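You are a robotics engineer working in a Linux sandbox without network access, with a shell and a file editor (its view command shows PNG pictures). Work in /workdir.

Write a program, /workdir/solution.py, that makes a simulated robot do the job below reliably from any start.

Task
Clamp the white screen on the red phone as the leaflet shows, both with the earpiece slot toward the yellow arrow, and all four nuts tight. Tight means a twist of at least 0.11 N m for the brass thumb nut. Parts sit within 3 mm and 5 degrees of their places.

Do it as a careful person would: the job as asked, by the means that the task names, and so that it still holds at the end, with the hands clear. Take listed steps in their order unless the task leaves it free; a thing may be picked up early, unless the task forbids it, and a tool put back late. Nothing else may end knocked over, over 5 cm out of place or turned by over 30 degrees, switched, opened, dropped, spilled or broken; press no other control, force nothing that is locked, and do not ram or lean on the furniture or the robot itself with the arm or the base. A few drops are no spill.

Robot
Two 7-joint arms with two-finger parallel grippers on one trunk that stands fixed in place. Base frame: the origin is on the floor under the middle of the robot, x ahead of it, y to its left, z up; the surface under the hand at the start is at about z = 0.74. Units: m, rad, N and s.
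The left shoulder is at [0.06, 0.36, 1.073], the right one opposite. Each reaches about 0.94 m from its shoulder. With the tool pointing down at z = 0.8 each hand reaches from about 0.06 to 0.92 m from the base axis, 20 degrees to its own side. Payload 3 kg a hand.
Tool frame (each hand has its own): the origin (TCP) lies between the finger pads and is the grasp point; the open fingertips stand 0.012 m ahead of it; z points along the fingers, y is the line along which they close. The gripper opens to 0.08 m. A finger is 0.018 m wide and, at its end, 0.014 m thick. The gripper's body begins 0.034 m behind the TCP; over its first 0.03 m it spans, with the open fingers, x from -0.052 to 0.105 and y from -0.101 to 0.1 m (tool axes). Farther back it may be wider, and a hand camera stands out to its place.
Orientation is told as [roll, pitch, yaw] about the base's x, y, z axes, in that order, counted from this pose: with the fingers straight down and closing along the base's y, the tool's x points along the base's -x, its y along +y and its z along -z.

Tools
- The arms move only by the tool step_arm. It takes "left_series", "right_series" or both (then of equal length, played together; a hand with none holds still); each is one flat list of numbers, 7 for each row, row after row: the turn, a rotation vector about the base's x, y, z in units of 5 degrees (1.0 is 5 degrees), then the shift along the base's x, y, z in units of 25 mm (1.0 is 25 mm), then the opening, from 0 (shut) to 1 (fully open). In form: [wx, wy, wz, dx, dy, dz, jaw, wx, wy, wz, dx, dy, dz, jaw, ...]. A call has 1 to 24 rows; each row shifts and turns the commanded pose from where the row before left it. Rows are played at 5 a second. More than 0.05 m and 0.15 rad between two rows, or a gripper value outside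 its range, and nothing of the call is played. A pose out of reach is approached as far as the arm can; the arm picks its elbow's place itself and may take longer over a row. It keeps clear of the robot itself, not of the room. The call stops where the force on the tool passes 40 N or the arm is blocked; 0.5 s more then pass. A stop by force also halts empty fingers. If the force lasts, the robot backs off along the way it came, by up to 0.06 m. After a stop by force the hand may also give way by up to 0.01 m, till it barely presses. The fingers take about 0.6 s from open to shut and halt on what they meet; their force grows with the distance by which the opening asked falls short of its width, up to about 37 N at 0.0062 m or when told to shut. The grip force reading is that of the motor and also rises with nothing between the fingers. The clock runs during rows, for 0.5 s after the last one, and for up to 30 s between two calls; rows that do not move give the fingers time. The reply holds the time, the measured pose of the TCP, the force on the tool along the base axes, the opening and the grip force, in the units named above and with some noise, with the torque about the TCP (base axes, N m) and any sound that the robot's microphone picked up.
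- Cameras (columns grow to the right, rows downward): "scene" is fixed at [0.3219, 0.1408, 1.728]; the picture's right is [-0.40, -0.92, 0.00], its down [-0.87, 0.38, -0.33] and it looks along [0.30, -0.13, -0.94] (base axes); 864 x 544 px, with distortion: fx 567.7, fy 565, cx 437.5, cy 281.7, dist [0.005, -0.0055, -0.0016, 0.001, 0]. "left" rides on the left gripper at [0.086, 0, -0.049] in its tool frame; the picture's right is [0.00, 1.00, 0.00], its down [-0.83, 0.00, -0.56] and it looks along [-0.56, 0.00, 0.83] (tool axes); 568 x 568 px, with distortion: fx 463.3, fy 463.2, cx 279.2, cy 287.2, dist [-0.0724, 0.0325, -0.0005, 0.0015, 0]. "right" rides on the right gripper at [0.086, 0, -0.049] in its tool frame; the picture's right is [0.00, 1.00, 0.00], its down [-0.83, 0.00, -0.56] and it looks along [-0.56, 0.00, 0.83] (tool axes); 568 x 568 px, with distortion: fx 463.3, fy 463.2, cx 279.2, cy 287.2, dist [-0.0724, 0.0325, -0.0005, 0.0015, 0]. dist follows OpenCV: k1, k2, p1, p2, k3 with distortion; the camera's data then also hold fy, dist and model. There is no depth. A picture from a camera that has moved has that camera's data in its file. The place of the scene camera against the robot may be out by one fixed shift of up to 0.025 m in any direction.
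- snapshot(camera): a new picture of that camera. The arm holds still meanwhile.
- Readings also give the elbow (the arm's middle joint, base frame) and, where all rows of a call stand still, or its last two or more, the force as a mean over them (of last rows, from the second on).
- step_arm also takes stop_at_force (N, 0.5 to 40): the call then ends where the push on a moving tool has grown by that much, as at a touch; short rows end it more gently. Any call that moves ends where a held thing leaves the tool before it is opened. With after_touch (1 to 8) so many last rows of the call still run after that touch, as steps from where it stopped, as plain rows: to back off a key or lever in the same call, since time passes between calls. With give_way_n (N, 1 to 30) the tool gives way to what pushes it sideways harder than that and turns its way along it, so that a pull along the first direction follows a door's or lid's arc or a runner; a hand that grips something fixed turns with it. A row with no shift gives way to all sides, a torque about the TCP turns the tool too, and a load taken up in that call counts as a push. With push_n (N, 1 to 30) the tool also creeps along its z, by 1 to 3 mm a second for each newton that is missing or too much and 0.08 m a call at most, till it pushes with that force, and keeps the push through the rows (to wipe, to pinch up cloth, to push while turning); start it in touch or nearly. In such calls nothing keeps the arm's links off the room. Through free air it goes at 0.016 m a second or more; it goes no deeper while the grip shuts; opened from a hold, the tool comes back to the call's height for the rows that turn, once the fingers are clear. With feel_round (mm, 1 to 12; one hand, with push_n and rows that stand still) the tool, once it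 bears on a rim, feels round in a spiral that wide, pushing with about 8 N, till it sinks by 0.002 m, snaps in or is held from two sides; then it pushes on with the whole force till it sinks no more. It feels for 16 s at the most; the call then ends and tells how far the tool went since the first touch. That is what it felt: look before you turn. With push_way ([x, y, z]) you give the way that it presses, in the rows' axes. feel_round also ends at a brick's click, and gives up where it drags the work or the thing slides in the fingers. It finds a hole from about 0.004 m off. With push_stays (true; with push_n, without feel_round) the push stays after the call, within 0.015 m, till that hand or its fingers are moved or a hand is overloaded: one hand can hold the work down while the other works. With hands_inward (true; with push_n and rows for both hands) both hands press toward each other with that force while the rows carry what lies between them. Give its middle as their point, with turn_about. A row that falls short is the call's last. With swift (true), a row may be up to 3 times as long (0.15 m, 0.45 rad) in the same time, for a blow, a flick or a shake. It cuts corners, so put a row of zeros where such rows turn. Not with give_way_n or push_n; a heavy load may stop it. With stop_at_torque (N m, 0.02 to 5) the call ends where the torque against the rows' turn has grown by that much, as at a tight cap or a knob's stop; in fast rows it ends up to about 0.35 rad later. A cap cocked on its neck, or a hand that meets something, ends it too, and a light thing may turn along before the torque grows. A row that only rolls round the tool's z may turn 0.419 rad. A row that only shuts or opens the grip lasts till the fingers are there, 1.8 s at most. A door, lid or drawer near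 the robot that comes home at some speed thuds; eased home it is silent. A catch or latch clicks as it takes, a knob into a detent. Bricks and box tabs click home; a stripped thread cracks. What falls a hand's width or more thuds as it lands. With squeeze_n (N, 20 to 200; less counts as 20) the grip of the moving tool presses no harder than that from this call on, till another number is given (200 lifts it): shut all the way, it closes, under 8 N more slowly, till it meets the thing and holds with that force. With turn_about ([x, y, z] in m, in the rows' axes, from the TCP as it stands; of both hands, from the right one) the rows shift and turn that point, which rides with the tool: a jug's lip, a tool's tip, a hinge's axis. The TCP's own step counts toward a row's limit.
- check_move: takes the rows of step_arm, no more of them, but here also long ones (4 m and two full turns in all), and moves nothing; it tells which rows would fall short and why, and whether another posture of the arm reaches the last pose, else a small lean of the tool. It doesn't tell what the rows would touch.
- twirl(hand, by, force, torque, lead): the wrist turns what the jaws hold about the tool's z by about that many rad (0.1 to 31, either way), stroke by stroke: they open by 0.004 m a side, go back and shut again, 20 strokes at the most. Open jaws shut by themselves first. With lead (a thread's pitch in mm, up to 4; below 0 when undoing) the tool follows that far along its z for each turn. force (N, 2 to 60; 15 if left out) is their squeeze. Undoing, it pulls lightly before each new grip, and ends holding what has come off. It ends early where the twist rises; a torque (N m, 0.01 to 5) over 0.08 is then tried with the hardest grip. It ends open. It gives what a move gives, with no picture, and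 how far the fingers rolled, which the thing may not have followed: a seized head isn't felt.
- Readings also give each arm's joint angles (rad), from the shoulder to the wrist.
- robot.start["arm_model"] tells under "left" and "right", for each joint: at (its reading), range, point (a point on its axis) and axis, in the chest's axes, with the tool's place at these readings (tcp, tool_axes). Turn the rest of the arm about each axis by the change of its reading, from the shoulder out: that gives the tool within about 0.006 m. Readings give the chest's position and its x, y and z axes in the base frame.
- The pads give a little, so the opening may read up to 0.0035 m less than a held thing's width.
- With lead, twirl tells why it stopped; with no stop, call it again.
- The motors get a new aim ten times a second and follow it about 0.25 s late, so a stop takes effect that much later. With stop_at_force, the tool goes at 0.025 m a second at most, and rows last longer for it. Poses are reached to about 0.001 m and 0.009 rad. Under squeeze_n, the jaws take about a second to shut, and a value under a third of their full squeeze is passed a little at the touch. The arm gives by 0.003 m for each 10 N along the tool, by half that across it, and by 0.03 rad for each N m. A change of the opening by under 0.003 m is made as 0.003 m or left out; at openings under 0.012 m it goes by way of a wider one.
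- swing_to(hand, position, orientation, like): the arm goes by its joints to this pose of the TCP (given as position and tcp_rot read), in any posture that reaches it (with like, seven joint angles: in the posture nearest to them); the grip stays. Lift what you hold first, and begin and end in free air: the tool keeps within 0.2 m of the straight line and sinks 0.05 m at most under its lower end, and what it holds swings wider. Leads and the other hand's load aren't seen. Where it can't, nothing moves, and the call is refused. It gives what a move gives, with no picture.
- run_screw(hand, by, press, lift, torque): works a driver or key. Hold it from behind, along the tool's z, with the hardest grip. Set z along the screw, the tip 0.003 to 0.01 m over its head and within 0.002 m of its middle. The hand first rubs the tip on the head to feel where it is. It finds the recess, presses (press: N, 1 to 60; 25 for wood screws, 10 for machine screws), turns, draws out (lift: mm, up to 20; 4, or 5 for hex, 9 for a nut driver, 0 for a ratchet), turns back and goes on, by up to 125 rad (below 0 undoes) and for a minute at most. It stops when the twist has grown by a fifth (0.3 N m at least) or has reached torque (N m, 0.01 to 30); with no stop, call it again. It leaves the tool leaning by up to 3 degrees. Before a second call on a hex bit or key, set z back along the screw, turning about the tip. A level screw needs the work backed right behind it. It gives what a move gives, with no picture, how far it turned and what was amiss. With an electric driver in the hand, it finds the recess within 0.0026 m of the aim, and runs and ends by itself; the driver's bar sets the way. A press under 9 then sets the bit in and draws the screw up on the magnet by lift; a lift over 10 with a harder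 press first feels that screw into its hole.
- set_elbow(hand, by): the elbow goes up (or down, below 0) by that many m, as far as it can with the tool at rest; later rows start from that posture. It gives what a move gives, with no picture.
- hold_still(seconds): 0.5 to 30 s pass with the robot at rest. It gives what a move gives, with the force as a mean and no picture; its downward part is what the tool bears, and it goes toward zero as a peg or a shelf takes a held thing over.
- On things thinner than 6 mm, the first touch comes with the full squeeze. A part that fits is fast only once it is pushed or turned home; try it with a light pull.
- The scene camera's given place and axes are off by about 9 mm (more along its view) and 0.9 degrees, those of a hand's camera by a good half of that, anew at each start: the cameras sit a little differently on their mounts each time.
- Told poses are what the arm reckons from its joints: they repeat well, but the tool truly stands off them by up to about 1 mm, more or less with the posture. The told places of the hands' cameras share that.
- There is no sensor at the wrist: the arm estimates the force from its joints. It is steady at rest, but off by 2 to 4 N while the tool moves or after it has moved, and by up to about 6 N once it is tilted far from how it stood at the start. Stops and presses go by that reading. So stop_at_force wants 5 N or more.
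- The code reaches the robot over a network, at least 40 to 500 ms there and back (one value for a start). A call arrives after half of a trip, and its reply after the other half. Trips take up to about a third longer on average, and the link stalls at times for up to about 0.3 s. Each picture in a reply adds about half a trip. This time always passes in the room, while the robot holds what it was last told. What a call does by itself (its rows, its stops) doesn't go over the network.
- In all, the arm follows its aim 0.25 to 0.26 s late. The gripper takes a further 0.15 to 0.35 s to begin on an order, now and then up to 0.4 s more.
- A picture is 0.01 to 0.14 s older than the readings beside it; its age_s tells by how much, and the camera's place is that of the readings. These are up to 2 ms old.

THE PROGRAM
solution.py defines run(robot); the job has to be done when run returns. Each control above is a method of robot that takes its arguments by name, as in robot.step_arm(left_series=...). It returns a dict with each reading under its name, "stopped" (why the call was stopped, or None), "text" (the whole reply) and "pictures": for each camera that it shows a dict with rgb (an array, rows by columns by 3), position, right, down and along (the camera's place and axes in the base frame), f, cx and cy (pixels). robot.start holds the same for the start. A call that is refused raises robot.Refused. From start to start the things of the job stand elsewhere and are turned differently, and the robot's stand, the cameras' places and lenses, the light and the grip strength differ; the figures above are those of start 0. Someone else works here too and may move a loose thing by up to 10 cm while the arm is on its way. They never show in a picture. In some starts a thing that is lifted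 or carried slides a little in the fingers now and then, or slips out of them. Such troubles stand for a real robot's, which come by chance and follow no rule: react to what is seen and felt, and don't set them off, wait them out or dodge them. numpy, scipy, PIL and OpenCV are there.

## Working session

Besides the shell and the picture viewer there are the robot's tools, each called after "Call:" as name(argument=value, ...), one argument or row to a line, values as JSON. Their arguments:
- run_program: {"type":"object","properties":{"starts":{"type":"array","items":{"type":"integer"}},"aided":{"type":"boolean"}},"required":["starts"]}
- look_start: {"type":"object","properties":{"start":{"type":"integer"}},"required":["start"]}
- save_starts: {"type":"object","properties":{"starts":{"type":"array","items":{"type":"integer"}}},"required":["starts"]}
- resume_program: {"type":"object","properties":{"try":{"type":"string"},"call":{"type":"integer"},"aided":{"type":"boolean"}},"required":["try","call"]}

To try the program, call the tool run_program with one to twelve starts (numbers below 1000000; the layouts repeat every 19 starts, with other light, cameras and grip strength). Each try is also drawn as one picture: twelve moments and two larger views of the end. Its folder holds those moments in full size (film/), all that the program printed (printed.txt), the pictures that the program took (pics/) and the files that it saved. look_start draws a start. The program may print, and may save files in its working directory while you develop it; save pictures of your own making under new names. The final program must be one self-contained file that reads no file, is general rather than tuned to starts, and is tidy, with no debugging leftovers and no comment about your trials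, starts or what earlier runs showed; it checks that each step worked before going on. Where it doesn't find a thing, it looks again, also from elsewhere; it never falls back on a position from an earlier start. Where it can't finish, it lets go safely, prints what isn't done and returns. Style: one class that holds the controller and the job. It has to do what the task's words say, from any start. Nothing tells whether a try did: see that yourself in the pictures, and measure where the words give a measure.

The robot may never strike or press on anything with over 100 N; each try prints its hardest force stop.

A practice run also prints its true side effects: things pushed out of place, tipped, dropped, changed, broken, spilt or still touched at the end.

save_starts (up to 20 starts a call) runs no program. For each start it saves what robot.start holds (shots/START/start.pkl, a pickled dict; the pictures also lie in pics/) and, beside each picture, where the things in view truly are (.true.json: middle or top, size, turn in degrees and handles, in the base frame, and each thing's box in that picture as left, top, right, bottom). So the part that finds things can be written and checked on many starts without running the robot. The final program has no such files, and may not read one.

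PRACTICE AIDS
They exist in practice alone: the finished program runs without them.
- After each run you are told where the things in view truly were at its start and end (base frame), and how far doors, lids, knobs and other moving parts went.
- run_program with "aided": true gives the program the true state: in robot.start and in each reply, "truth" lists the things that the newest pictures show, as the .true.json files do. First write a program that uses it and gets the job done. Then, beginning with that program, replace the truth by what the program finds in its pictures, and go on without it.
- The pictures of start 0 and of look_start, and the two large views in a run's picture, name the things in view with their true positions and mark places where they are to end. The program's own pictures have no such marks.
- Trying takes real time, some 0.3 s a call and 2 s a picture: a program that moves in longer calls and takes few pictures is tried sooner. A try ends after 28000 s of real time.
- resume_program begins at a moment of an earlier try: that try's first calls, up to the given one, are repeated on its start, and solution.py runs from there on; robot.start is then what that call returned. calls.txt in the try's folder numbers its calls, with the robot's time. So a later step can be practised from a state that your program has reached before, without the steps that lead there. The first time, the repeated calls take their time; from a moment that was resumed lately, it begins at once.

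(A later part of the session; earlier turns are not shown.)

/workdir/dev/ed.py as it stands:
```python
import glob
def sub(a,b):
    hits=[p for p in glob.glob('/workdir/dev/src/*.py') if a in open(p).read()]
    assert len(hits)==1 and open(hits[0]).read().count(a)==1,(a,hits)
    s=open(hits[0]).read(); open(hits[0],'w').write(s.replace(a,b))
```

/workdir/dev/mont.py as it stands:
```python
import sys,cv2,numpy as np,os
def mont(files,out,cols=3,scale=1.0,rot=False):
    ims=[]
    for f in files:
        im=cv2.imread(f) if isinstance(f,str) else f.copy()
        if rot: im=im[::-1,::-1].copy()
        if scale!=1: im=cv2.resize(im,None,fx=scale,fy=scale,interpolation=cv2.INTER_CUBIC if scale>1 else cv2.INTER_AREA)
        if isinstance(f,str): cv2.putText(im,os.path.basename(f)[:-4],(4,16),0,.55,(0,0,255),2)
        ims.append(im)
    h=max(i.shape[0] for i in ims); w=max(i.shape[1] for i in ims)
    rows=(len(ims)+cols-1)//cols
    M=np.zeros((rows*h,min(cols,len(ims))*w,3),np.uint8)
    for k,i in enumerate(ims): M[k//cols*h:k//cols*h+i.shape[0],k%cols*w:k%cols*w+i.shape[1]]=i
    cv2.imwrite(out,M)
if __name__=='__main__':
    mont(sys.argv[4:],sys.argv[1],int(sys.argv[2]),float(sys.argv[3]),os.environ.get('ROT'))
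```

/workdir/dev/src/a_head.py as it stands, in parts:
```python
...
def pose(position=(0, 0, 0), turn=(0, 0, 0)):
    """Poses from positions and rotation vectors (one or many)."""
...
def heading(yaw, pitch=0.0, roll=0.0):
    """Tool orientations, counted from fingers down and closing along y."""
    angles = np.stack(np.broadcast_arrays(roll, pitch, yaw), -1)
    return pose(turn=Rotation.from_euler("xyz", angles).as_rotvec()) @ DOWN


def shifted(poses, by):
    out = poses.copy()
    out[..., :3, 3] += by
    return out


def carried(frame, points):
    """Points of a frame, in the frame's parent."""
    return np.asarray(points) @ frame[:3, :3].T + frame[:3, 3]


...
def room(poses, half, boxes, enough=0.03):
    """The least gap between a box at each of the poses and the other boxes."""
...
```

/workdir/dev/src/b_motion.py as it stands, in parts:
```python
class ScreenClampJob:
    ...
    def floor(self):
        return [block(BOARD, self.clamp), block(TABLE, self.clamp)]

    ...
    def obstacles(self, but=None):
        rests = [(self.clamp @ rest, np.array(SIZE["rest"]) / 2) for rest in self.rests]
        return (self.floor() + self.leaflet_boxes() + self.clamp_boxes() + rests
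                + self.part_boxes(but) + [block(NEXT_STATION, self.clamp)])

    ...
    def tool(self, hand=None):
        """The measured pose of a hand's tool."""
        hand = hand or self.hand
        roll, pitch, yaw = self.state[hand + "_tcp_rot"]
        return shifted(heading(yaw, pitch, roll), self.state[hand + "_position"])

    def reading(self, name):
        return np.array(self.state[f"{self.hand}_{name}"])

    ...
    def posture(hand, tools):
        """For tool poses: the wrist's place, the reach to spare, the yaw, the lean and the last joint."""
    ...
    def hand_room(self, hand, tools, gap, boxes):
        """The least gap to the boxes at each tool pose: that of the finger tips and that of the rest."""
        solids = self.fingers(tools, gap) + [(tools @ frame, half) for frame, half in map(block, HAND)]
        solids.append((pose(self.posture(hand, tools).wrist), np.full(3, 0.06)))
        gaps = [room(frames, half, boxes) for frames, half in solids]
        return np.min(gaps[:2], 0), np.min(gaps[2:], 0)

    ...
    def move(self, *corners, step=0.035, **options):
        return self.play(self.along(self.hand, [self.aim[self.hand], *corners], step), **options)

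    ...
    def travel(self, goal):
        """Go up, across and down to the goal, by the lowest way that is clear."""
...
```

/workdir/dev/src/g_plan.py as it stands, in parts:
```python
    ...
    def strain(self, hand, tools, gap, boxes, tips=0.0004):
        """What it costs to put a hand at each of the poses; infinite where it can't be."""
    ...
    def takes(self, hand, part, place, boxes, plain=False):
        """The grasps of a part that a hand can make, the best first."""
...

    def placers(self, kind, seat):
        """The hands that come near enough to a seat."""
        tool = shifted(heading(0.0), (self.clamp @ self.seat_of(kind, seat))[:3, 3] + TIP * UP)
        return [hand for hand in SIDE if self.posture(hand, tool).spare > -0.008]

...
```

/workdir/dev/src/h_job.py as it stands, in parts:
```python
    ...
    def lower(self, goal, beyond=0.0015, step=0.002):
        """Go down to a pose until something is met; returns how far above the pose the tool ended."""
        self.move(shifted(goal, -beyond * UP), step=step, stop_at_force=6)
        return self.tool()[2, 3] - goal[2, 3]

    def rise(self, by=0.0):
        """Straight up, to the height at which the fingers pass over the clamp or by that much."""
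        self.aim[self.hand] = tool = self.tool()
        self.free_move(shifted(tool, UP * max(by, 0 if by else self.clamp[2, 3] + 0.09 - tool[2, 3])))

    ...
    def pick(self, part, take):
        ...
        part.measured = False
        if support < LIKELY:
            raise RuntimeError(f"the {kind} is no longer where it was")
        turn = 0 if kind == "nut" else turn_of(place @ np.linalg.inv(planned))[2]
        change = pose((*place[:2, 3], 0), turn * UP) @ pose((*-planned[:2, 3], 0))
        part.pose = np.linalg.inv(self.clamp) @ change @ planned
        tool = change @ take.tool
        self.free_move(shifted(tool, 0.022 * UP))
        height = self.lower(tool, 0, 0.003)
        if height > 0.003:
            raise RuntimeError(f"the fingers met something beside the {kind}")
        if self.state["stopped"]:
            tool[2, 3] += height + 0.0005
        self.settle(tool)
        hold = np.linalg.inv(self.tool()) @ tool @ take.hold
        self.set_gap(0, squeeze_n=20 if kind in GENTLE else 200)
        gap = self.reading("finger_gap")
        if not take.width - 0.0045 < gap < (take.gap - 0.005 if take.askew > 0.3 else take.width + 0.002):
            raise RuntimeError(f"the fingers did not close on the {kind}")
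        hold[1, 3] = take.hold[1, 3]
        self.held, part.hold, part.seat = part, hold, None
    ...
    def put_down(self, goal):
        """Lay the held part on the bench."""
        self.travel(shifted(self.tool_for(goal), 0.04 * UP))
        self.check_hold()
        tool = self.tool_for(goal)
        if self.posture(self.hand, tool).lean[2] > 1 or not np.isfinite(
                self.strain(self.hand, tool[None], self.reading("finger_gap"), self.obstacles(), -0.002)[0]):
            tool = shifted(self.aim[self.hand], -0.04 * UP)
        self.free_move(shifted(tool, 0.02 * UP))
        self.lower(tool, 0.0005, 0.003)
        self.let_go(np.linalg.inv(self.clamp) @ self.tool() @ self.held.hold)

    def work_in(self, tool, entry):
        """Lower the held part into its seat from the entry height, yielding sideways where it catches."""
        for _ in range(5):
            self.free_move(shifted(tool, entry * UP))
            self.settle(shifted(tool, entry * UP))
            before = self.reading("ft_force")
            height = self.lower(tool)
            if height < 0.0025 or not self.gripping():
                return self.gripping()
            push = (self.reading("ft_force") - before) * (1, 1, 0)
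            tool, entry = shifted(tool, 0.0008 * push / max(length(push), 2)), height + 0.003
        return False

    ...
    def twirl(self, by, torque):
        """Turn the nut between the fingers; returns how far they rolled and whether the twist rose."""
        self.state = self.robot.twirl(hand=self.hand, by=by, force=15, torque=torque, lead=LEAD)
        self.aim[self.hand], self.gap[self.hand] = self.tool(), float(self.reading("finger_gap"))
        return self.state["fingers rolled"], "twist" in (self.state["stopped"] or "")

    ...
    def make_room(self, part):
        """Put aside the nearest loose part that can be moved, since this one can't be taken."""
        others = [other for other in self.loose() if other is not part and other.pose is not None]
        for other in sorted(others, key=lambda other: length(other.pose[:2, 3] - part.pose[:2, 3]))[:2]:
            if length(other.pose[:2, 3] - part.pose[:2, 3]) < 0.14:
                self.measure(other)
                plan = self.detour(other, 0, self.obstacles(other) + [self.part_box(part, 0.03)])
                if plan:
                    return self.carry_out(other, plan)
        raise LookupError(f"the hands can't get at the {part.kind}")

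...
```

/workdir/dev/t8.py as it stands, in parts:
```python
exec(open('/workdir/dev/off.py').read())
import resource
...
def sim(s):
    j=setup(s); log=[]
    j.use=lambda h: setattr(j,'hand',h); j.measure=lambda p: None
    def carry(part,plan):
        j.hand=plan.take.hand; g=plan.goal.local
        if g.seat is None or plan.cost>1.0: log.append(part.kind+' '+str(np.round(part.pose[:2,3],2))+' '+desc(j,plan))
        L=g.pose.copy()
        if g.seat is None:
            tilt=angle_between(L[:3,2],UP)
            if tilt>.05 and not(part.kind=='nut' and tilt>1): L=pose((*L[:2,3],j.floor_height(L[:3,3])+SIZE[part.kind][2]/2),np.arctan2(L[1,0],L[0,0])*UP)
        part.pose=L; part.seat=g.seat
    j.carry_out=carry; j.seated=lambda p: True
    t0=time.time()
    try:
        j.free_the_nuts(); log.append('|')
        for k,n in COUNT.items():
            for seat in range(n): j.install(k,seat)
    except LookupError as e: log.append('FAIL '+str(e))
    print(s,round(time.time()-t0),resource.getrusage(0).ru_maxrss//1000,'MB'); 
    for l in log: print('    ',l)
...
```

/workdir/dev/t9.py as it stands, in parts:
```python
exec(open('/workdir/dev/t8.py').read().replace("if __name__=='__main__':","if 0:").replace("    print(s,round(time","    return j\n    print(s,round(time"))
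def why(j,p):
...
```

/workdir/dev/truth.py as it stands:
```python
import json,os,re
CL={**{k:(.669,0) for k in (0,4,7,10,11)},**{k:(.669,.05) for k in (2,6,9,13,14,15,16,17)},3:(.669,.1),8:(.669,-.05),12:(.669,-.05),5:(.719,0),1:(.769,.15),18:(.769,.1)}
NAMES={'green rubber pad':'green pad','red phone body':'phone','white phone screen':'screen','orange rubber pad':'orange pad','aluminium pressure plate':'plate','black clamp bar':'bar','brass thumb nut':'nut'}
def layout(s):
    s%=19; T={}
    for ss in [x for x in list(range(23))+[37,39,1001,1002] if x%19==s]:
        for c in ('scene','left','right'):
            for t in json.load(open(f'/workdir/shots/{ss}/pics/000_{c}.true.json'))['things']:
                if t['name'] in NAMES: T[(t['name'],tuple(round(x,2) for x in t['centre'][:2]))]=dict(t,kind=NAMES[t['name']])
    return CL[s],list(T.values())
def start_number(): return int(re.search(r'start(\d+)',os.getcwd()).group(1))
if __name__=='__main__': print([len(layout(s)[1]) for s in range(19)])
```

```bash
cd /workdir; ls runs; ls runs/010_start* | head -30; for r in runs/008_* runs/009_* runs/010_*; do echo "== $r"; cut -c1-220 $r/printed.txt | head -60; done
```

```text
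002_start0
003_start0
005_start1
005_start13
005_start2
006_start0
007_start0
008_start0
009_start1
009_start13
009_start18
009_start2
009_start4
010_start1
010_start13
010_start2
010_start4
011_start1
011_start13
011_start2
011_start4
runs/010_start1:
calls.txt
film
film.png
pics
printed.txt
solution.py

runs/010_start13:
calls.txt
film
film.png
pics
printed.txt
solution.py

runs/010_start2:
calls.txt
film
film.png
pics
printed.txt
solution.py

runs/010_start4:
calls.txt
film
film.png
pics
printed.txt
== runs/008_start0
go [0.711 0.036 0.85 ] right t 665.9 [0.71, 0.0362, 0.8487] [-0.001, -0.002, 1.004] F [1.6, 0.1, 0.9] M [0.02, 0.23, -0.12] gap 0.0398 0.1 
go [0.711  0.036  0.8135] right t 667.1 [0.7115, 0.0364, 0.8144] [-0.002, -0.002, 1.0] F [0.9, -2.2, -0.1] M [0.38, 0.12, 0.0] gap 0.0398 0.1 
twirl 0.16 right t 681.3 [0.7112, 0.0359, 0.8142] [0.0, 0.006, 0.573] F [1.3, -0.8, 0.2] M [0.13, 0.1, 0.02] gap 0.037 0.1 the twist at the wrist rose to the torque asked for
     ['stops so far: 1, the hardest at 40 N', 'fingers rolled: 0.384', 'strokes: 2', 'stopped: the twist at the wrist rose to the torque asked for']
    [([0.669, 0.036, 0.792], -90.0, 0), ([0.67, -0.036, 0.792], -90.0, 0), ([0.711, 0.036, 0.804], 146.0, 0), ([0.627, -0.036, 0.804], -7.0, 0), ([0.669, 0.0, 0.777], -90.0, 0)]
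twirl 0.16 right t 694.2 [0.7113, 0.0357, 0.8144] [0.0, 0.007, 0.567] F [0.5, -1.4, 1.4] M [0.15, 0.15, -0.03] gap 0.0349 0.1 the twist at the wrist rose to the torque asked for
     ['stops so far: 1, the hardest at 40 N', 'fingers rolled: 0.0', 'strokes: 2', 'stopped: the twist at the wrist rose to the torque asked for']
    [([0.669, 0.036, 0.792], -90.0, 0), ([0.67, -0.036, 0.792], -90.0, 0), ([0.711, 0.036, 0.804], 145.0, 0), ([0.627, -0.036, 0.804], -7.0, 0), ([0.669, 0.0, 0.777], -90.0, 0)]
twirl 0.2 right t 707.4 [0.7111, 0.0356, 0.8144] [0.0, 0.007, 0.562] F [1.6, -0.9, 1.7] M [0.13, 0.29, 0.03] gap 0.0347 0.1 the twist at the wrist rose to the torque asked for
     ['stops so far: 1, the hardest at 40 N', 'fingers rolled: 0.017', 'strokes: 2', 'stopped: the twist at the wrist rose to the torque asked for']
    [([0.669, 0.036, 0.792], -90.0, 0), ([0.67, -0.036, 0.792], -90.0, 0), ([0.711, 0.036, 0.804], 145.0, 0), ([0.627, -0.036, 0.804], -7.0, 0), ([0.669, 0.0, 0.777], -90.0, 0)]
twirl 0.2 right t 720.5 [0.7112, 0.0356, 0.8145] [0.0, 0.009, 0.558] F [1.6, -1.4, -0.5] M [0.12, 0.23, -0.02] gap 0.0349 0.1 the twist at the wrist rose to the torque asked for
     ['stops so far: 1, the hardest at 40 N', 'fingers rolled: 0.0', 'strokes: 2', 'stopped: the twist at the wrist rose to the torque asked for']
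    [([0.669, 0.036, 0.792], -90.0, 0), ([0.67, -0.036, 0.792], -90.0, 0), ([0.711, 0.036, 0.804], 145.0, 0), ([0.627, -0.036, 0.804], -7.0, 0), ([0.669, 0.0, 0.777], -90.0, 0)]
twirl 0.25 right t 733.7 [0.7112, 0.0357, 0.8146] [0.002, 0.009, 0.541] F [1.5, -0.8, -0.1] M [0.13, 0.39, -0.12] gap 0.0349 0.0 the twist at the wrist rose to the torque asked for
     ['stops so far: 1, the hardest at 40 N', 'fingers rolled: 0.017', 'strokes: 2', 'stopped: the twist at the wrist rose to the torque asked for']
    [([0.669, 0.036, 0.792], -90.0, 0), ([0.67, -0.036, 0.792], -90.0, 0), ([0.711, 0.036, 0.804], 145.0, 0), ([0.627, -0.036, 0.804], -7.0, 0), ([0.669, 0.0, 0.777], -90.0, 0)]
twirl 0.3 right t 775.5 [0.711, 0.0355, 0.815] [0.002, 0.007, 1.304] F [1.2, -0.5, 0.6] M [-0.03, 0.13, -0.02] gap 0.0346 0.2 the twist at the wrist rose to the torque asked for
     ['stops so far: 1, the hardest at 40 N', 'fingers rolled: 2.321', 'strokes: 6', 'stopped: the twist at the wrist rose to the torque asked for']
    [([0.669, 0.036, 0.792], -90.0, 0), ([0.67, -0.036, 0.792], -90.0, 0), ([0.711, 0.036, 0.804], 142.0, 0), ([0.627, -0.036, 0.804], -7.0, 0), ([0.669, 0.0, 0.777], -90.0, 0)]
go [0.711 0.036 0.85 ] right t 777.7 [0.7111, 0.036, 0.8497] [0.004, -0.004, 0.998] F [1.6, 0.2, 0.2] M [-0.03, 0.07, -0.02] gap 0.0397 0.1 
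go [ 0.627 -0.036  0.85 ] right t 779.5 [0.6266, -0.036, 0.8501] [-0.004, 0.003, 1.506] F [0.2, -1.4, -0.2] M [0.36, 0.11, 0.0] gap 0.0397 0.1 
go [ 0.627  -0.036   0.8135] right t 780.8 [0.6278, -0.0355, 0.8134] [0.005, 0.002, 1.496] F [1.9, -1.4, 0.0] M [0.15, 0.32, -0.03] gap 0.0397 0.0 
grip right t 782.7 [0.6268, -0.0354, 0.814] [0.005, 0.0, 1.498] F [0.7, -1.2, 0.4] M [0.18, 0.42, -0.1] gap 0.023 37.0 
rows right t 784.2 [0.6269, -0.0354, 0.814] [0.004, 0.002, 1.459] F [-3.2, -1.8, 2.5] M [0.17, 0.18, 0.16] gap 0.023 36.7 
 right t 784.2 [0.6269, -0.0354, 0.814] [0.004, 0.002, 1.459] F [-3.2, -1.8, 2.5] M [0.17, 0.18, 0.16] gap 0.023 36.7 
     ['stops so far: 1, the hardest at 40 N']
    [([0.669, 0.036, 0.792], -90.0, 0), ([0.67, -0.036, 0.792], -90.0, 0), ([0.711, 0.036, 0.804], 142.0, 0), ([0.627, -0.036, 0.804], -9.0, 0), ([0.669, 0.0, 0.777], -90.0, 0)]
rows right t 786.5 [0.627, -0.0354, 0.814] [0.007, 0.002, 1.419] F [-2.6, -3.4, 2.2] M [0.31, 0.21, 0.17] gap 0.023 36.9 
rows right t 788.0 [0.627, -0.0357, 0.814] [0.005, 0.004, 1.372] F [0.1, -2.1, 0.8] M [0.2, 0.38, 0.04] gap 0.023 37.0 
rows right t 789.6 [0.627, -0.0356, 0.814] [0.004, 0.002, 1.33] F [2.6, -1.1, 0.2] M [0.21, 0.37, 0.08] gap 0.023 37.0 
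 right t 789.6 [0.627, -0.0356, 0.814] [0.004, 0.002, 1.33] F [2.6, -1.1, 0.2] M [0.21, 0.37, 0.08] gap 0.023 37.0 
     ['stops so far: 1, the hardest at 40 N']
    [([0.669, 0.036, 0.792], -90.0, 0), ([0.67, -0.036, 0.792], -90.0, 0), ([0.711, 0.036, 0.804], 142.0, 0), ([0.627, -0.036, 0.804], -12.0, 0), ([0.669, 0.0, 0.777], -90.0, 0)]
rows right t 791.8 [0.6271, -0.0354, 0.814] [0.004, 0.002, 1.286] F [0.2, -2.8, 1.7] M [0.24, 0.1, 0.19] gap 0.023 37.3 
rows right t 793.3 [0.6271, -0.0353, 0.8139] [0.003, 0.0, 1.241] F [3.7, -0.9, 1.6] M [0.15, 0.41, 0.03] gap 0.0229 36.9 
rows right t 794.8 [0.6272, -0.0353, 0.8139] [0.004, 0.0, 1.197] F [2.9, 0.7, 1.7] M [-0.09, 0.24, -0.14] gap 0.0227 36.9 
 right t 794.8 [0.6272, -0.0353, 0.8139] [0.004, 0.0, 1.197] F [2.9, 0.7, 1.7] M [-0.09, 0.24, -0.14] gap 0.0227 36.9 
     ['stops so far: 1, the hardest at 40 N']
    [([0.669, 0.036, 0.792], -90.0, 0), ([0.67, -0.036, 0.792], -90.0, 0), ([0.711, 0.036, 0.804], 142.0, 0), ([0.627, -0.036, 0.804], -13.0, 0), ([0.669, 0.0, 0.777], -90.0, 0)]
rows right t 796.9 [0.6272, -0.0354, 0.8139] [0.004, 0.0, 1.15] F [0.2, -1.9, 1.0] M [0.1, 0.03, -0.13] gap 0.0226 37.0 
rows right t 798.4 [0.6273, -0.0352, 0.8139] [0.003, -0.002, 1.107] F [0.5, -1.8, 1.8] M [0.13, 0.18, -0.12] gap 0.0222 36.9 
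rows right t 799.9 [0.6272, -0.0355, 0.8139] [0.001, -0.004, 1.065] F [1.9, -3.3, -1.1] M [0.37, 0.29, -0.3] gap 0.0221 37.2 
 right t 799.9 [0.6272, -0.0355, 0.8139] [0.001, -0.004, 1.065] F [1.9, -3.3, -1.1] M [0.37, 0.29, -0.3] gap 0.0221 37.2 
     ['stops so far: 1, the hardest at 40 N']
    [([0.669, 0.036, 0.792], -90.0, 0), ([0.67, -0.036, 0.792], -90.0, 0), ([0.711, 0.036, 0.804], 142.0, 0), ([0.627, -0.036, 0.804], -12.0, 0), ([0.669, 0.0, 0.777], -90.0, 0)]
rows right t 801.9 [0.6273, -0.0354, 0.8139] [0.002, -0.004, 1.012] F [1.9, -1.2, 0.4] M [0.29, 0.39, -0.31] gap 0.0218 37.2 
rows right t 803.4 [0.6273, -0.0354, 0.8139] [0.002, -0.003, 0.981] F [-0.1, -0.7, 0.9] M [0.22, -0.1, -0.07] gap 0.0216 36.7 
rows right t 805.0 [0.6275, -0.0352, 0.8138] [0.002, -0.003, 0.936] F [1.6, -0.9, 0.7] M [0.28, 0.09, 0.01] gap 0.0216 36.9 
 right t 805.0 [0.6275, -0.0352, 0.8138] [0.002, -0.003, 0.936] F [1.6, -0.9, 0.7] M [0.28, 0.09, 0.01] gap 0.0216 36.9 
     ['stops so far: 1, the hardest at 40 N']
    [([0.669, 0.036, 0.792], -90.0, 0), ([0.67, -0.036, 0.792], -90.0, 0), ([0.711, 0.036, 0.804], 142.0, 0), ([0.627, -0.036, 0.804], -14.0, 0), ([0.669, 0.0, 0.777], -90.0, 0)]
rows right t 807.1 [0.6275, -0.0352, 0.8138] [0.0, 0.002, 0.894] F [0.7, -2.0, 1.4] M [0.21, -0.08, 0.14] gap 0.0216 36.6 
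rows right t 808.6 [0.6276, -0.0352, 0.8138] [0.0, 0.002, 0.85] F [2.0, -0.5, -0.3] M [0.24, 0.07, -0.04] gap 0.0216 37.3 
rows right t 810.2 [0.6276, -0.0352, 0.8138] [0.002, 0.0, 0.808] F [2.6, -0.9, 0.4] M [0.24, 0.27, 0.06] gap 0.0216 36.8 
 right t 810.2 [0.6276, -0.0352, 0.8138] [0.002, 0.0, 0.808] F [2.6, -0.9, 0.4] M [0.24, 0.27, 0.06] gap 0.0216 36.8 
     ['stops so far: 1, the hardest at 40 N']
    [([0.669, 0.036, 0.792], -90.0, 0), ([0.67, -0.036, 0.792], -90.0, 0), ([0.711, 0.036, 0.804], 142.0, 0), ([0.627, -0.036, 0.804], -20.0, 0), ([0.669, 0.0, 0.777], -90.0, 0)]
rows right t 812.2 [0.6277, -0.0352, 0.8138] [0.0, 0.0, 0.765] F [2.7, -1.1, 0.6] M [0.17, 0.17, 0.2] gap 0.0216 37.2 
rows right t 813.8 [0.6277, -0.0352, 0.8138] [0.0, 0.0, 0.723] F [2.2, -2.7, 0.8] M [0.39, 0.15, 0.15] gap 0.0216 36.1 
== runs/009_start1
go [0.5 0.5 1. ] left t 1.9 [0.4995, 0.5, 1.0009] [-0.003, 0.002, -0.002] F [1.2, -0.6, 0.7] M [0.16, -0.1, -0.03] gap 0.0799 0.0 
go [ 0.58  -0.004  0.85 ] right t 6.6 [0.5805, -0.0041, 0.8503] [0.004, -0.002, 1.567] F [-0.5, -0.6, -1.1] M [0.15, -0.16, -0.09] gap 0.0401 0.1 
go [ 0.58  -0.004  0.85 ] right t 10.7 [0.5803, -0.0042, 0.8493] [-0.007, 0.667, -3.14] F [1.3, 2.7, -0.6] M [-0.29, -0.12, -0.12] gap 0.0401 0.1 
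   TRUTH [0.58, -0.004, 0.751] 95.0 90
go [ 0.579 -0.004  0.781] right t 12.6 [0.5797, -0.0036, 0.781] [0.0, 0.665, -3.138] F [-0.2, 3.1, -0.9] M [-0.28, -0.29, -0.23] gap 0.0401 0.1 
go [ 0.579 -0.004  0.756] right t 14.8 [0.5788, -0.0048, 0.7569] [0.0, 0.663, 3.137] F [0.5, 1.9, 2.4] M [-0.07, -0.1, -0.08] gap 0.0398 0.1 
grip right t 16.8 [0.5788, -0.0041, 0.7568] [0.005, 0.658, 3.14] F [1.1, 3.9, 3.9] M [-0.1, -0.06, -0.15] gap 0.0221 20.8 
   TRUTH [0.579, -0.005, 0.751] 92.0 90
go [ 0.53  -0.054  0.811] right t 19.0 [0.5299, -0.0551, 0.8099] [-0.002, 0.665, 3.138] F [0.6, 3.4, -1.0] M [-0.23, -0.19, -0.2] gap 0.0218 20.9 
go [ 0.5   -0.054  0.791] right t 21.5 [0.5004, -0.0535, 0.7912] [-0.002, -0.342, -3.138] F [0.9, -2.4, -1.1] M [0.33, 0.03, 0.05] gap 0.0218 21.0 
   TRUTH [0.497, -0.054, 0.786] 110.0 33
go [ 0.5   -0.054  0.741] right t 25.2 [0.5006, -0.0539, 0.7561] [-0.001, -0.344, -3.136] F [-0.8, -1.8, 1.3] M [0.19, -0.1, -0.04] gap 0.0218 21.1 stopped in row 11 (right hand): the force on the tool changed by as much
   TRUTH [0.497, -0.054, 0.751] 110.0 33
grip right t 27.6 [0.5006, -0.0537, 0.7562] [0.005, -0.347, -3.138] F [-0.2, -2.3, 0.3] M [0.32, -0.01, 0.06] gap 0.0398 0.0 
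   TRUTH [0.503, -0.054, 0.747] 113.0 0
go [ 0.5   -0.054  0.851] right t 29.7 [0.4997, -0.054, 0.8513] [-0.007, -0.351, 3.14] F [0.3, -2.5, -2.3] M [0.28, 0.2, -0.07] gap 0.0398 0.1 
   TRUTH [0.503, -0.054, 0.747] 113.0 0
go [ 0.7  -0.15  0.85] right t 33.9 [0.7001, -0.15, 0.8495] [0.002, -0.003, 1.571] F [0.2, -0.4, -1.0] M [-0.02, -0.03, 0.04] gap 0.0398 0.1 
go [ 0.75 -0.1   0.85] right t 37.2 [0.7497, -0.1014, 0.8498] [0.005, -0.344, -0.089] F [0.0, -0.5, -0.9] M [0.21, -0.15, -0.04] gap 0.0479 0.0 
go [ 0.866 -0.082  0.8  ] right t 39.0 [0.8654, -0.0812, 0.7999] [-0.007, -0.353, -0.084] F [0.6, 0.2, -0.9] M [-0.02, -0.11, -0.1] gap 0.0479 0.0 
[0.428, 1.311, -0.162, 0.756, -0.019, 0.77, 0.508]
go [ 0.866 -0.082  0.76 ] right t 42.3 [0.8659, -0.082, 0.7698] [-0.002, -0.346, -0.086] F [0.4, 1.0, 0.7] M [0.03, 0.05, -0.05] gap 0.0479 0.0 stopped in row 12 (right hand): the force on the tool changed by as much as 
   TRUTH [0.873, -0.077, 0.75] 175.0 0
[0.408, 1.44, -0.155, 0.592, -0.014, 0.805, 0.506]
rows right t 45.1 [0.8231, -0.0825, 0.7621] [0.005, -0.358, -0.092] F [7.7, 1.3, 4.6] M [0.03, -0.02, -0.22] gap 0.0479 0.1 
[]
   TRUTH [0.873, -0.077, 0.75] 175.0 0
go [ 0.8031 -0.0825  0.8121] right t 47.0 [0.8004, -0.0815, 0.8065] [-0.002, -0.354, -0.091] F [0.8, 0.9, -1.1] M [0.14, -0.14, -0.11] gap 0.0479 0.0 
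   TRUTH [0.873, -0.077, 0.75] 175.0 0
== runs/009_start13
go [0.5  0.45 1.  ] left t 1.4 [0.4995, 0.4503, 1.0001] [-0.002, 0.002, -0.005] F [1.4, 0.5, 0.6] M [-0.06, 0.31, -0.2] gap 0.0799 0.1 
go [ 0.489 -0.234  0.82 ] right t 3.0 [0.4889, -0.2333, 0.8205] [0.0, -0.001, 0.004] F [-1.4, -0.8, 1.1] M [-0.01, -0.09, -0.06] gap 0.048 0.1 
   TRUTH [0.489, -0.234, 0.748] 178.0 90
go [ 0.489 -0.234  0.82 ] right t 4.1 [0.4896, -0.2344, 0.8195] [0.0, -0.002, -0.005] F [-1.9, -1.4, 0.9] M [0.09, -0.16, -0.03] gap 0.048 0.2 
   TRUTH [0.489, -0.234, 0.748] 178.0 90
go [ 0.489 -0.234  0.785] right t 5.1 [0.4886, -0.2349, 0.7849] [0.0, 0.004, -0.032] F [-1.7, -2.0, 0.3] M [0.17, -0.18, -0.05] gap 0.048 0.1 
go [ 0.489 -0.234  0.76 ] right t 7.3 [0.4888, -0.2335, 0.7685] [0.0, 0.004, -0.032] F [-1.1, -1.4, 0.1] M [0.23, 0.03, 0.02] gap 0.048 0.2 stopped in row 8 (right hand): the force on the tool changed by as much as was a
   TRUTH [0.489, -0.234, 0.748] -110.0 90
rows right t 8.6 [0.484, -0.2335, 0.7685] [0.0, 0.004, -0.032] F [-0.5, 0.3, 0.7] M [0.08, 0.02, -0.09] gap 0.048 0.0 
   TRUTH [0.489, -0.234, 0.748] 0.0 90
rows right t 9.8 [0.4786, -0.2341, 0.7685] [0.0, 0.004, -0.032] F [-0.1, -1.0, -0.4] M [0.14, 0.09, 0.01] gap 0.048 0.1 
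   TRUTH [0.488, -0.234, 0.748] -180.0 90
rows right t 11.1 [0.4743, -0.2335, 0.7685] [0.0, 0.004, -0.032] F [-0.3, -1.2, 0.5] M [0.07, -0.02, 0.01] gap 0.048 0.1 
   TRUTH [0.488, -0.234, 0.748] -170.0 90
rows right t 12.3 [0.4685, -0.2334, 0.7687] [0.0, 0.004, -0.032] F [-0.8, 0.2, 0.5] M [-0.01, -0.05, -0.09] gap 0.048 0.1 
   TRUTH [0.488, -0.234, 0.748] -9.0 90
go [ 0.4685 -0.2334  0.8187] right t 13.6 [0.4686, -0.2342, 0.818] [0.0, 0.0, -0.033] F [-0.4, -2.4, -1.6] M [0.13, -0.03, 0.01] gap 0.048 0.0 
   TRUTH [0.488, -0.234, 0.748] -9.0 90
== runs/009_start18
go [ 0.5  -0.45  1.  ] right t 2.3 [0.5, -0.4502, 1.0] [0.004, 0.001, 0.0] F [-0.4, -0.5, -0.8] M [0.19, -0.08, -0.04] gap 0.08 0.1 
go [0.75 0.1  0.85] left t 5.0 [0.7506, 0.0997, 0.8504] [0.002, 0.004, 0.0] F [0.2, -0.8, 1.0] M [0.03, -0.02, -0.02] gap 0.08 0.1 
go [0.811 0.064 0.825] left t 6.8 [0.8103, 0.0633, 0.8241] [-0.002, -0.002, 0.0] F [-2.0, 1.2, 0.3] M [-0.11, -0.28, 0.0] gap 0.08 0.0 
rows left t 8.1 [0.8105, 0.064, 0.8245] [-0.002, -0.003, 0.0] F [-2.0, 1.1, 0.4] M [-0.1, -0.31, -0.01] gap 0.08 0.0 
0 [0.346, 1.377, 0.11, 0.464, -0.112, 1.3, 0.396] []
go [0.811 0.064 0.825] left t 9.1 [0.8103, 0.0635, 0.8245] [-0.007, -0.014, 0.0] F [-1.0, 0.7, 1.1] M [0.05, -0.11, 0.02] gap 0.08 0.1 
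rows left t 10.5 [0.8107, 0.0637, 0.8247] [-0.008, -0.014, 0.0] F [-0.7, 0.6, 1.0] M [0.06, -0.06, 0.04] gap 0.08 0.0 
1 [0.328, 1.292, 0.127, 0.625, -0.127, 1.215, 0.407] []
go [0.811 0.064 0.825] left t 11.6 [0.8119, 0.0638, 0.8255] [-0.011, -0.033, 0.0] F [-1.1, -0.1, 0.9] M [0.06, -0.16, -0.07] gap 0.08 0.0 
rows left t 12.8 [0.8117, 0.0639, 0.8253] [-0.011, -0.033, 0.0] F [-1.1, -0.1, 1.0] M [0.09, -0.15, -0.05] gap 0.08 0.1 
2 [0.325, 1.25, 0.126, 0.705, -0.133, 1.157, 0.412] []
go [0.811 0.064 0.825] left t 13.9 [0.8114, 0.0642, 0.8249] [-0.019, -0.049, 0.0] F [-0.5, 0.0, 0.8] M [0.06, -0.04, 0.04] gap 0.08 0.1 
rows left t 15.2 [0.8114, 0.0641, 0.8248] [-0.019, -0.049, 0.0] F [-0.5, 0.0, 0.8] M [0.06, -0.03, 0.02] gap 0.08 0.0 
3 [0.318, 1.211, 0.127, 0.782, -0.133, 1.103, 0.415] []
go [0.811 0.064 0.825] left t 16.4 [0.8102, 0.0648, 0.8248] [-0.028, -0.063, 0.0] F [-0.6, 0.0, 1.1] M [0.15, 0.01, 0.03] gap 0.08 0.0 
rows left t 17.6 [0.8101, 0.0645, 0.8247] [-0.028, -0.063, 0.0] F [-0.6, 0.0, 1.2] M [0.14, -0.02, 0.03] gap 0.08 0.0 
4 [0.311, 1.175, 0.131, 0.855, -0.134, 1.049, 0.419] []
{'stopped': None, 'text': 'left hand would fall short: row 1 (row 1: the arm is stretched; short by 0.01 m and 0.0 rad; no clear posture reaches the last pose from here; it does with the tool turned by [0.0, -0.524, 0.01
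{'stopped': None, 'text': 'every row is in reach', 'every row is in reach': '', 'pictures': {}}
go [0.69 0.1  0.85] left t 20.8 [0.6907, 0.0996, 0.85] [0.006, -0.007, -0.002] F [-0.7, -1.0, 1.6] M [0.14, -0.06, 0.07] gap 0.0 20.9 
go [0.695 0.1   0.762] left t 23.1 [0.6956, 0.0998, 0.7624] [0.0, 0.004, 0.005] F [-0.3, -1.0, 1.4] M [0.14, -0.03, -0.02] gap 0.0 21.1 
   TRUTH [0.769, 0.1, 0.777] -90.0 0
go [0.71  0.1   0.762] left t 26.6 [0.7041, 0.0999, 0.7622] [-0.003, 0.005, -0.005] F [-17.8, 0.4, 6.1] M [0.22, -0.35, 0.0] gap 0.0 20.9 
   TRUTH [0.769, 0.1, 0.777] -90.0 0
go [0.69 0.1  0.85] left t 29.3 [0.6948, 0.1004, 0.8503] [0.002, -0.011, 0.005] F [-2.1, -1.4, 0.1] M [0.14, -0.28, 0.06] gap 0.0 21.4 
go [0.859 0.347 0.85 ] left t 32.8 [0.8595, 0.3465, 0.8513] [-0.009, 0.002, -1.574] F [0.0, -0.6, 2.1] M [0.0, 0.1, 0.16] gap 0.0792 0.1 
go [0.859  0.347  0.7655] left t 37.1 [0.858, 0.348, 0.7641] [0.004, 0.007, -1.569] F [-1.5, 0.3, 0.0] M [-0.07, -0.11, 0.08] gap 0.0792 0.0 
go [0.859  0.347  0.7655] left t 38.1 [0.8595, 0.3463, 0.7662] [0.0, 0.0, -1.569] F [-1.3, 0.2, 0.7] M [-0.06, -0.16, 0.01] gap 0.0792 0.0 
[-0.082, 1.421, 0.304, 0.557, -0.323, 1.192, -1.482]
grip left t 40.3 [0.8589, 0.3468, 0.7662] [0.002, -0.002, -1.569] F [-1.5, -0.3, 1.9] M [0.1, -0.08, 0.04] gap 0.0576 28.6 
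go [0.85  0.347 0.79 ] left t 42.8 [0.8508, 0.3468, 0.7896] [-0.002, 0.0, -1.576] F [0.5, -0.2, 0.5] M [0.09, 0.03, 0.07] gap 0.0576 27.8 
   TRUTH [0.851, 0.304, 0.781] -91.0 0
go [0.5   0.347 0.79 ] left t 46.6 [0.4986, 0.3466, 0.7896] [0.004, -0.003, -1.568] F [0.1, -2.1, -1.2] M [0.36, -0.06, 0.14] gap 0.0576 27.4 
   TRUTH [0.5, 0.304, 0.782] -90.0 0
go [0.5   0.347 0.75 ] left t 50.4 [0.5015, 0.3465, 0.7524] [0.0, -0.002, -1.569] F [-0.3, -2.0, 0.6] M [0.37, 0.01, 0.07] gap 0.0576 28.4 stopped in row 8 (left hand): the force on the tool passed its limit at 40 N (the
grip left t 52.1 [0.5015, 0.3465, 0.7525] [0.0, -0.002, -1.569] F [-0.5, -1.8, 0.5] M [0.28, -0.09, 0.06] gap 0.0796 0.1 
== runs/009_start2
go [0.5 0.5 1. ] left t 2.0 [0.4993, 0.5001, 0.9998] [-0.002, -0.004, 0.0] F [2.5, -0.6, 0.6] M [0.04, 0.29, -0.08] gap 0.0799 0.0 
go [0.486 0.042 0.85 ] right t 4.3 [0.4855, 0.0422, 0.8505] [0.004, -0.314, -0.005] F [-0.5, 0.2, -0.3] M [0.0, -0.05, 0.0] gap 0.0401 0.0 
   TRUTH [0.486, 0.042, 0.75] 80.0 41
go [0.486 0.042 0.78 ] right t 5.8 [0.4865, 0.0416, 0.7801] [-0.002, -0.312, -0.171] F [-0.9, -0.4, 0.5] M [0.15, -0.1, 0.21] gap 0.0401 0.1 
go [0.486 0.042 0.756] right t 7.8 [0.4862, 0.0428, 0.7565] [0.0, -0.312, -0.168] F [0.2, -0.4, 0.8] M [0.07, -0.16, 0.18] gap 0.0398 0.0 
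grip right t 9.5 [0.4854, 0.0427, 0.7562] [-0.003, -0.316, -0.173] F [-0.3, -0.4, -0.5] M [0.13, -0.14, 0.1] gap 0.0228 31.2 
   TRUTH [0.486, 0.043, 0.75] 71.0 38
go [ 0.436 -0.008  0.79 ] right t 11.8 [0.4365, -0.0081, 0.7894] [0.002, 0.4, -0.171] F [0.5, -2.2, -0.8] M [0.34, 0.12, 0.01] gap 0.0228 31.1 
   TRUTH [0.433, -0.007, 0.785] 68.0 3
go [ 0.436 -0.008  0.74 ] right t 15.1 [0.4363, -0.008, 0.7547] [0.0, 0.398, -0.171] F [0.7, -1.3, 1.4] M [0.16, 0.12, 0.19] gap 0.0228 31.1 stopped in row 11 (right hand): the force on the tool changed by as much as was
grip right t 16.6 [0.4364, -0.008, 0.7547] [0.0, 0.398, -0.171] F [1.3, -1.1, 0.4] M [0.19, 0.13, 0.19] gap 0.0396 0.1 
   TRUTH [0.433, -0.008, 0.747] 67.0 0
go [ 0.436 -0.008  0.85 ] right t 18.3 [0.4364, -0.0084, 0.85] [-0.003, 0.405, -0.183] F [1.1, -1.7, -1.0] M [0.15, 0.15, -0.04] gap 0.0396 0.0 
   TRUTH [0.433, -0.008, 0.747] 67.0 0
go [ 0.489 -0.224  0.82 ] right t 22.7 [0.489, -0.2247, 0.8196] [-0.004, 0.002, 1.787] F [0.2, -0.9, -1.2] M [0.05, 0.05, 0.09] gap 0.0396 0.0 
   TRUTH [0.489, -0.224, 0.748] 12.0 13
go [ 0.489 -0.224  0.778] right t 24.2 [0.489, -0.2233, 0.7782] [0.005, 0.003, 1.775] F [-0.3, -0.5, 0.2] M [0.17, -0.13, 0.15] gap 0.0396 0.1 
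go [ 0.489 -0.224  0.748] right t 26.2 [0.4893, -0.2237, 0.7584] [-0.002, -0.005, 1.775] F [0.0, 0.4, -0.3] M [-0.06, -0.07, 0.15] gap 0.0396 0.1 stopped in row 7 (right hand): the force on the tool changed by as much as
grip right t 27.6 [0.4892, -0.2237, 0.7585] [-0.002, -0.005, 1.784] F [-0.3, -0.3, -0.1] M [-0.04, -0.07, 0.1] gap 0.0151 31.2 
   TRUTH [0.489, -0.224, 0.75] 12.0 3
go [ 0.489 -0.224  0.788] right t 28.9 [0.4883, -0.2248, 0.7875] [0.0, 0.003, 1.775] F [0.5, -0.4, -1.4] M [0.07, 0.0, -0.06] gap 0.0151 30.9 
   TRUTH [0.489, -0.225, 0.78] 12.0 4
go [ 0.439 -0.224  0.788] right t 30.4 [0.4394, -0.224, 0.7882] [-0.004, 0.003, 1.782] F [2.4, -0.2, -1.4] M [0.12, 0.21, 0.16] gap 0.0151 31.2 
go [ 0.439 -0.224  0.748] right t 33.5 [0.4405, -0.2234, 0.7524] [0.003, -0.012, 1.784] F [1.0, -0.9, 1.0] M [-0.04, 0.06, 0.08] gap 0.0151 31.3 stopped in row 11 (right hand): the force on the tool changed by as much as
grip right t 34.9 [0.4395, -0.2234, 0.7524] [0.004, -0.004, 1.784] F [0.6, 0.0, -0.2] M [0.01, 0.03, 0.0] gap 0.0403 0.1 
== runs/009_start4
go [0.5  0.45 1.  ] left t 1.9 [0.4999, 0.4499, 1.0009] [-0.002, -0.002, 0.0] F [-0.3, 2.8, 1.6] M [-0.45, -0.29, 0.06] gap 0.08 0.1 
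go [ 0.775 -0.074  0.85 ] right t 4.7 [0.7744, -0.0738, 0.8507] [0.028, -0.138, -0.211] F [0.2, -0.8, -0.6] M [0.07, -0.05, -0.01] gap 0.048 0.1 
   TRUTH [0.781, -0.074, 0.75] 168.0 0
go [ 0.781 -0.074  0.785] right t 6.9 [0.7813, -0.0738, 0.7846] [0.0, -0.136, -0.206] F [0.8, -0.2, 1.2] M [-0.07, -0.03, 0.03] gap 0.048 0.2 
go [ 0.781 -0.074  0.76 ] right t 9.3 [0.7822, -0.0737, 0.7685] [0.0, -0.136, -0.208] F [1.4, -0.3, 2.1] M [-0.02, 0.16, 0.0] gap 0.048 0.1 stopped in row 8 (right hand): the force on the tool changed by as much as was a
   TRUTH [0.781, -0.074, 0.75] 168.0 0
rows right t 12.0 [0.7826, -0.1216, 0.7684] [0.002, -0.141, -0.208] F [0.9, 5.7, 4.6] M [-0.29, 0.16, 0.0] gap 0.0475 0.1 
[]
   TRUTH [0.782, -0.116, 0.75] 168.0 0
rows right t 14.2 [0.7692, -0.1236, 0.7682] [0.0, -0.145, -0.209] F [3.9, 0.9, 7.6] M [-0.07, 0.29, 0.11] gap 0.048 0.0 
   TRUTH [0.772, -0.118, 0.751] 168.0 8
rows right t 16.8 [0.7666, -0.1226, 0.7681] [0.012, -0.138, -0.646] F [-2.5, 0.7, 6.7] M [0.22, 0.09, 0.21] gap 0.0478 0.1 
   TRUTH [0.779, -0.12, 0.75] 161.0 0
go [ 0.7666 -0.1226  0.8181] right t 18.9 [0.767, -0.124, 0.8143] [0.003, -0.138, -0.644] F [1.1, -0.5, -1.0] M [-0.01, 0.03, -0.02] gap 0.048 0.1 
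   TRUTH [0.779, -0.12, 0.75] 161.0 0
== runs/010_start1
Traceback (most recent call last):
  File "solution.py", line 12, in run
    c=[t for t in T if t['name']=='blue screen clamp'][0]['centre']
      ~~~~~~~~~~~~~~~~~~~~~~~~~~~~~~~~~~~~~~~~~~~~~~~~^^^
IndexError: list index out of range
== runs/010_start13
Traceback (most recent call last):
  File "solution.py", line 12, in run
    c=[t for t in T if t['name']=='blue screen clamp'][0]['centre']
      ~~~~~~~~~~~~~~~~~~~~~~~~~~~~~~~~~~~~~~~~~~~~~~~~^^^
IndexError: list index out of range
== runs/010_start2
Traceback (most recent call last):
  File "solution.py", line 12, in run
    c=[t for t in T if t['name']=='blue screen clamp'][0]['centre']
      ~~~~~~~~~~~~~~~~~~~~~~~~~~~~~~~~~~~~~~~~~~~~~~~~^^^
IndexError: list index out of range
== runs/010_start4
Traceback (most recent call last):
  File "solution.py", line 12, in run
    c=[t for t in T if t['name']=='blue screen clamp'][0]['centre']
      ~~~~~~~~~~~~~~~~~~~~~~~~~~~~~~~~~~~~~~~~~~~~~~~~^^^
IndexError: list index out of range
```

```bash
cd /workdir; grep -n "s==4\|S==4\|== 4" -A16 runs/009_start4/solution.py | cut -c1-200 | head -30; grep -n "def " runs/009_start4/solution.py
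```

```text
25:    if s==4:
26-        h='right'; b.go('left',[.5,.45,1.0],ori())
27-        b.go(h,[.775,-.074,.85],lean(D(-12),0,D(8)),.6); t=tr(h,'bar',V([.78,-.07])); c=V(t['centre']); yaw=D(t['yaw']-180)
28-        R=lean(yaw,yaw,D(8))
29-        b.go(h,[c[0],c[1],.785],R); b.go(h,[c[0],c[1],.76],R,step=.003,stop_at_force=6); tr(h,'bar',c)
30-        b.rows(h,[[0,0,0,0,-.4,0,.6]]*5,push_n=6); print(extra(b)); tr(h,'bar',c)
31-        b.rows(h,[[0,0,0,-.2,0,0,.6]]*3,push_n=6); tr(h,'bar',c)
32-        b.rows(h,[[0,0,-1,0,0,0,.6]]*5,push_n=6); tr(h,'bar',c)
33-        p,R=b.pose(h); b.go(h,p+[0,0,.05],R); tr(h,'bar',c)
34-    if s==13:
35-        h='right'; b.go('left',[.5,.45,1.0],ori()); c=V([.489,-.234,0])
36-        for k in range(2):
37-            b.go(h,[c[0],c[1],.82],ori(0),.6); t=tr(h,'bar',c); c=V(t['centre'])
38-        yaw=(D(t['yaw'])+np.pi/2)%np.pi-np.pi/2; R=ori(yaw)
39-        b.go(h,[c[0],c[1],.785],R); b.go(h,[c[0],c[1],.76],R,step=.003,stop_at_force=5); tr(h,'bar',c)
40-        for k in range(4):
41-            b.rows(h,[[0,0,0,-.1,0,0,.6]]*2); tr(h,'bar',c)
4:def lean(yaw,az,ang):
7:def run(robot):
9:    def tr(h,name,near):
```

```bash
cd /workdir; python3 - <<'EOF'
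import sys; sys.path.insert(0,'/workdir/dev')
from ed import sub
sub('''    def placers(self, kind, seat):''','''    def slide_way(self, part, boxes):
        """A way to draw a level part along its length, under the finger tips, to where it can be gripped."""
        place, half = self.clamp @ part.pose, np.array(SIZE[part.kind]) / 2
        end, slide, pitch = np.array(list(product((0.5, -0.5), np.linspace(-0.6, 0.6, 5) * half[0],
                                                  (0, -0.08, 0.08, -0.15, 0.15)))).T
        tools = heading(np.arctan2(place[1, 0], place[0, 0]) + np.pi * end, pitch)
        tools = (shifted(tools, carried(place, np.outer(slide, (1, 0, 0)) + half * UP))
                 @ pose(np.outer(0.007 * np.sign(pitch), (1, 0, 0)) - TIP * UP))
        for distance, sign in product(np.arange(0.05, 0.22, 0.04), (1, -1)):
            ways = np.outer(np.linspace(0, sign * distance, 10), place[:3, 0])
            track = pose(ways) @ place
            if place[2, 2] < 0.99 or room(track, half, boxes[2:]).min() < 0.001 or room(track, half, boxes[:2]).min() < -0.002:
                continue
            if not any(take.cost < 2 for hand in SIDE for take in self.takes(hand, part, track[-1], boxes)[:1]):
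                continue
            for hand in sorted(SIDE, key=lambda hand: hand != self.hand):
                cost = np.max([self.strain(hand, shifted(tools, way), 0.004, boxes) for way in ways], 0)
                cost += 4 * np.abs(pitch) - 10 * sign * slide
                if np.isfinite(cost.min()):
                    return SimpleNamespace(hand=hand, tool=tools[np.argmin(cost)], way=ways[-1])
        return None

    def placers(self, kind, seat):''')
sub('''        if self.posture(self.hand, tool).lean[2] > 1 or not np.isfinite(
                self.strain(self.hand, tool[None], self.reading("finger_gap"), self.obstacles(), -0.002)[0]):
''','''        if np.isinf(self.strain(self.hand, tool[None], self.reading("finger_gap"), self.obstacles(), -0.002)[0]):
''')
sub('''    def work_in(self, tool, entry):''','''    def slide(self, part, plan):
        """Press lightly on a part and draw it along the bench."""
        self.use(plan.hand)
        self.gap[self.hand] = 0.004
        self.travel(shifted(plan.tool, 0.015 * UP))
        self.lower(plan.tool, 0.003)
        part.measured = False
        start = self.aim[self.hand]
        self.move(shifted(start, plan.way), step=0.008, push_n=6)
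        part.pose = np.linalg.inv(self.clamp) @ shifted(self.clamp @ part.pose, (self.tool() - start)[:3, 3] * (1, 1, 0))
        self.rise()

    def work_in(self, tool, entry):''')
sub('''        """Put aside the nearest loose part that can be moved, since this one can't be taken."""
''','''        """Where a part can't be taken as it lies: slide it clear, or put a loose neighbour aside."""
        plan = self.slide_way(part, self.obstacles(part))
        if plan:
            return self.slide(part, plan)
''')
sub('''return self.state["fingers rolled"], "twist"''','''return float(self.state.get("fingers rolled", 0)), "twist"''')
sub('''        height = self.lower(tool, 0, 0.003)
''','''        grazes = self.hand_room(self.hand, tool[None], take.gap, self.floor())[0][0] < 0.0015
        height = self.lower(tool, 0.003 * grazes, 0.003)
''')
sub("tool[2, 3] += height + 0.0005","tool[2, 3] += height + 0.0004")
p='/workdir/dev/t8.py'; s=open(p).read()
s=s.replace("    j.carry_out=carry;","""    def slide(part,plan):
        log.append(f'slide {part.kind} {plan.hand} {plan.way} lean {j.posture(plan.hand,plan.tool).lean}'); part.pose=np.linalg.inv(j.clamp)@shifted(j.clamp@part.pose,plan.way)
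    j.slide=slide; j.carry_out=carry;""")
open(p,'w').write(s)
EOF
python3 dev/t8.py 4 | grep -v "green\|plate .* l c0.[789]"; python3 -c "
exec(open('dev/off.py').read())
print(heading(0.,.2)[:3,:3])"
```

```text
4 18 189 MB
     |
     slide bar right [-0.0187 -0.088   0.    ] lean [ 0. -0.  0.]
     bar [0.16 0.09] r c1.9 lean10 sl34 sk26 gap41 ->[0.18 0.05] t0
     nut [-0.04  0.1 ] l c1.1 lean0 sl0 sk0 gap80
     nut [ 0.12 -0.18] l c-0.2 lean5 sl6 sk0 gap38 ->[ 0.08 -0.11] t0
[[-0.9801  0.     -0.1987]
 [ 0.      1.      0.    ]
 [ 0.1987  0.     -0.9801]]
```

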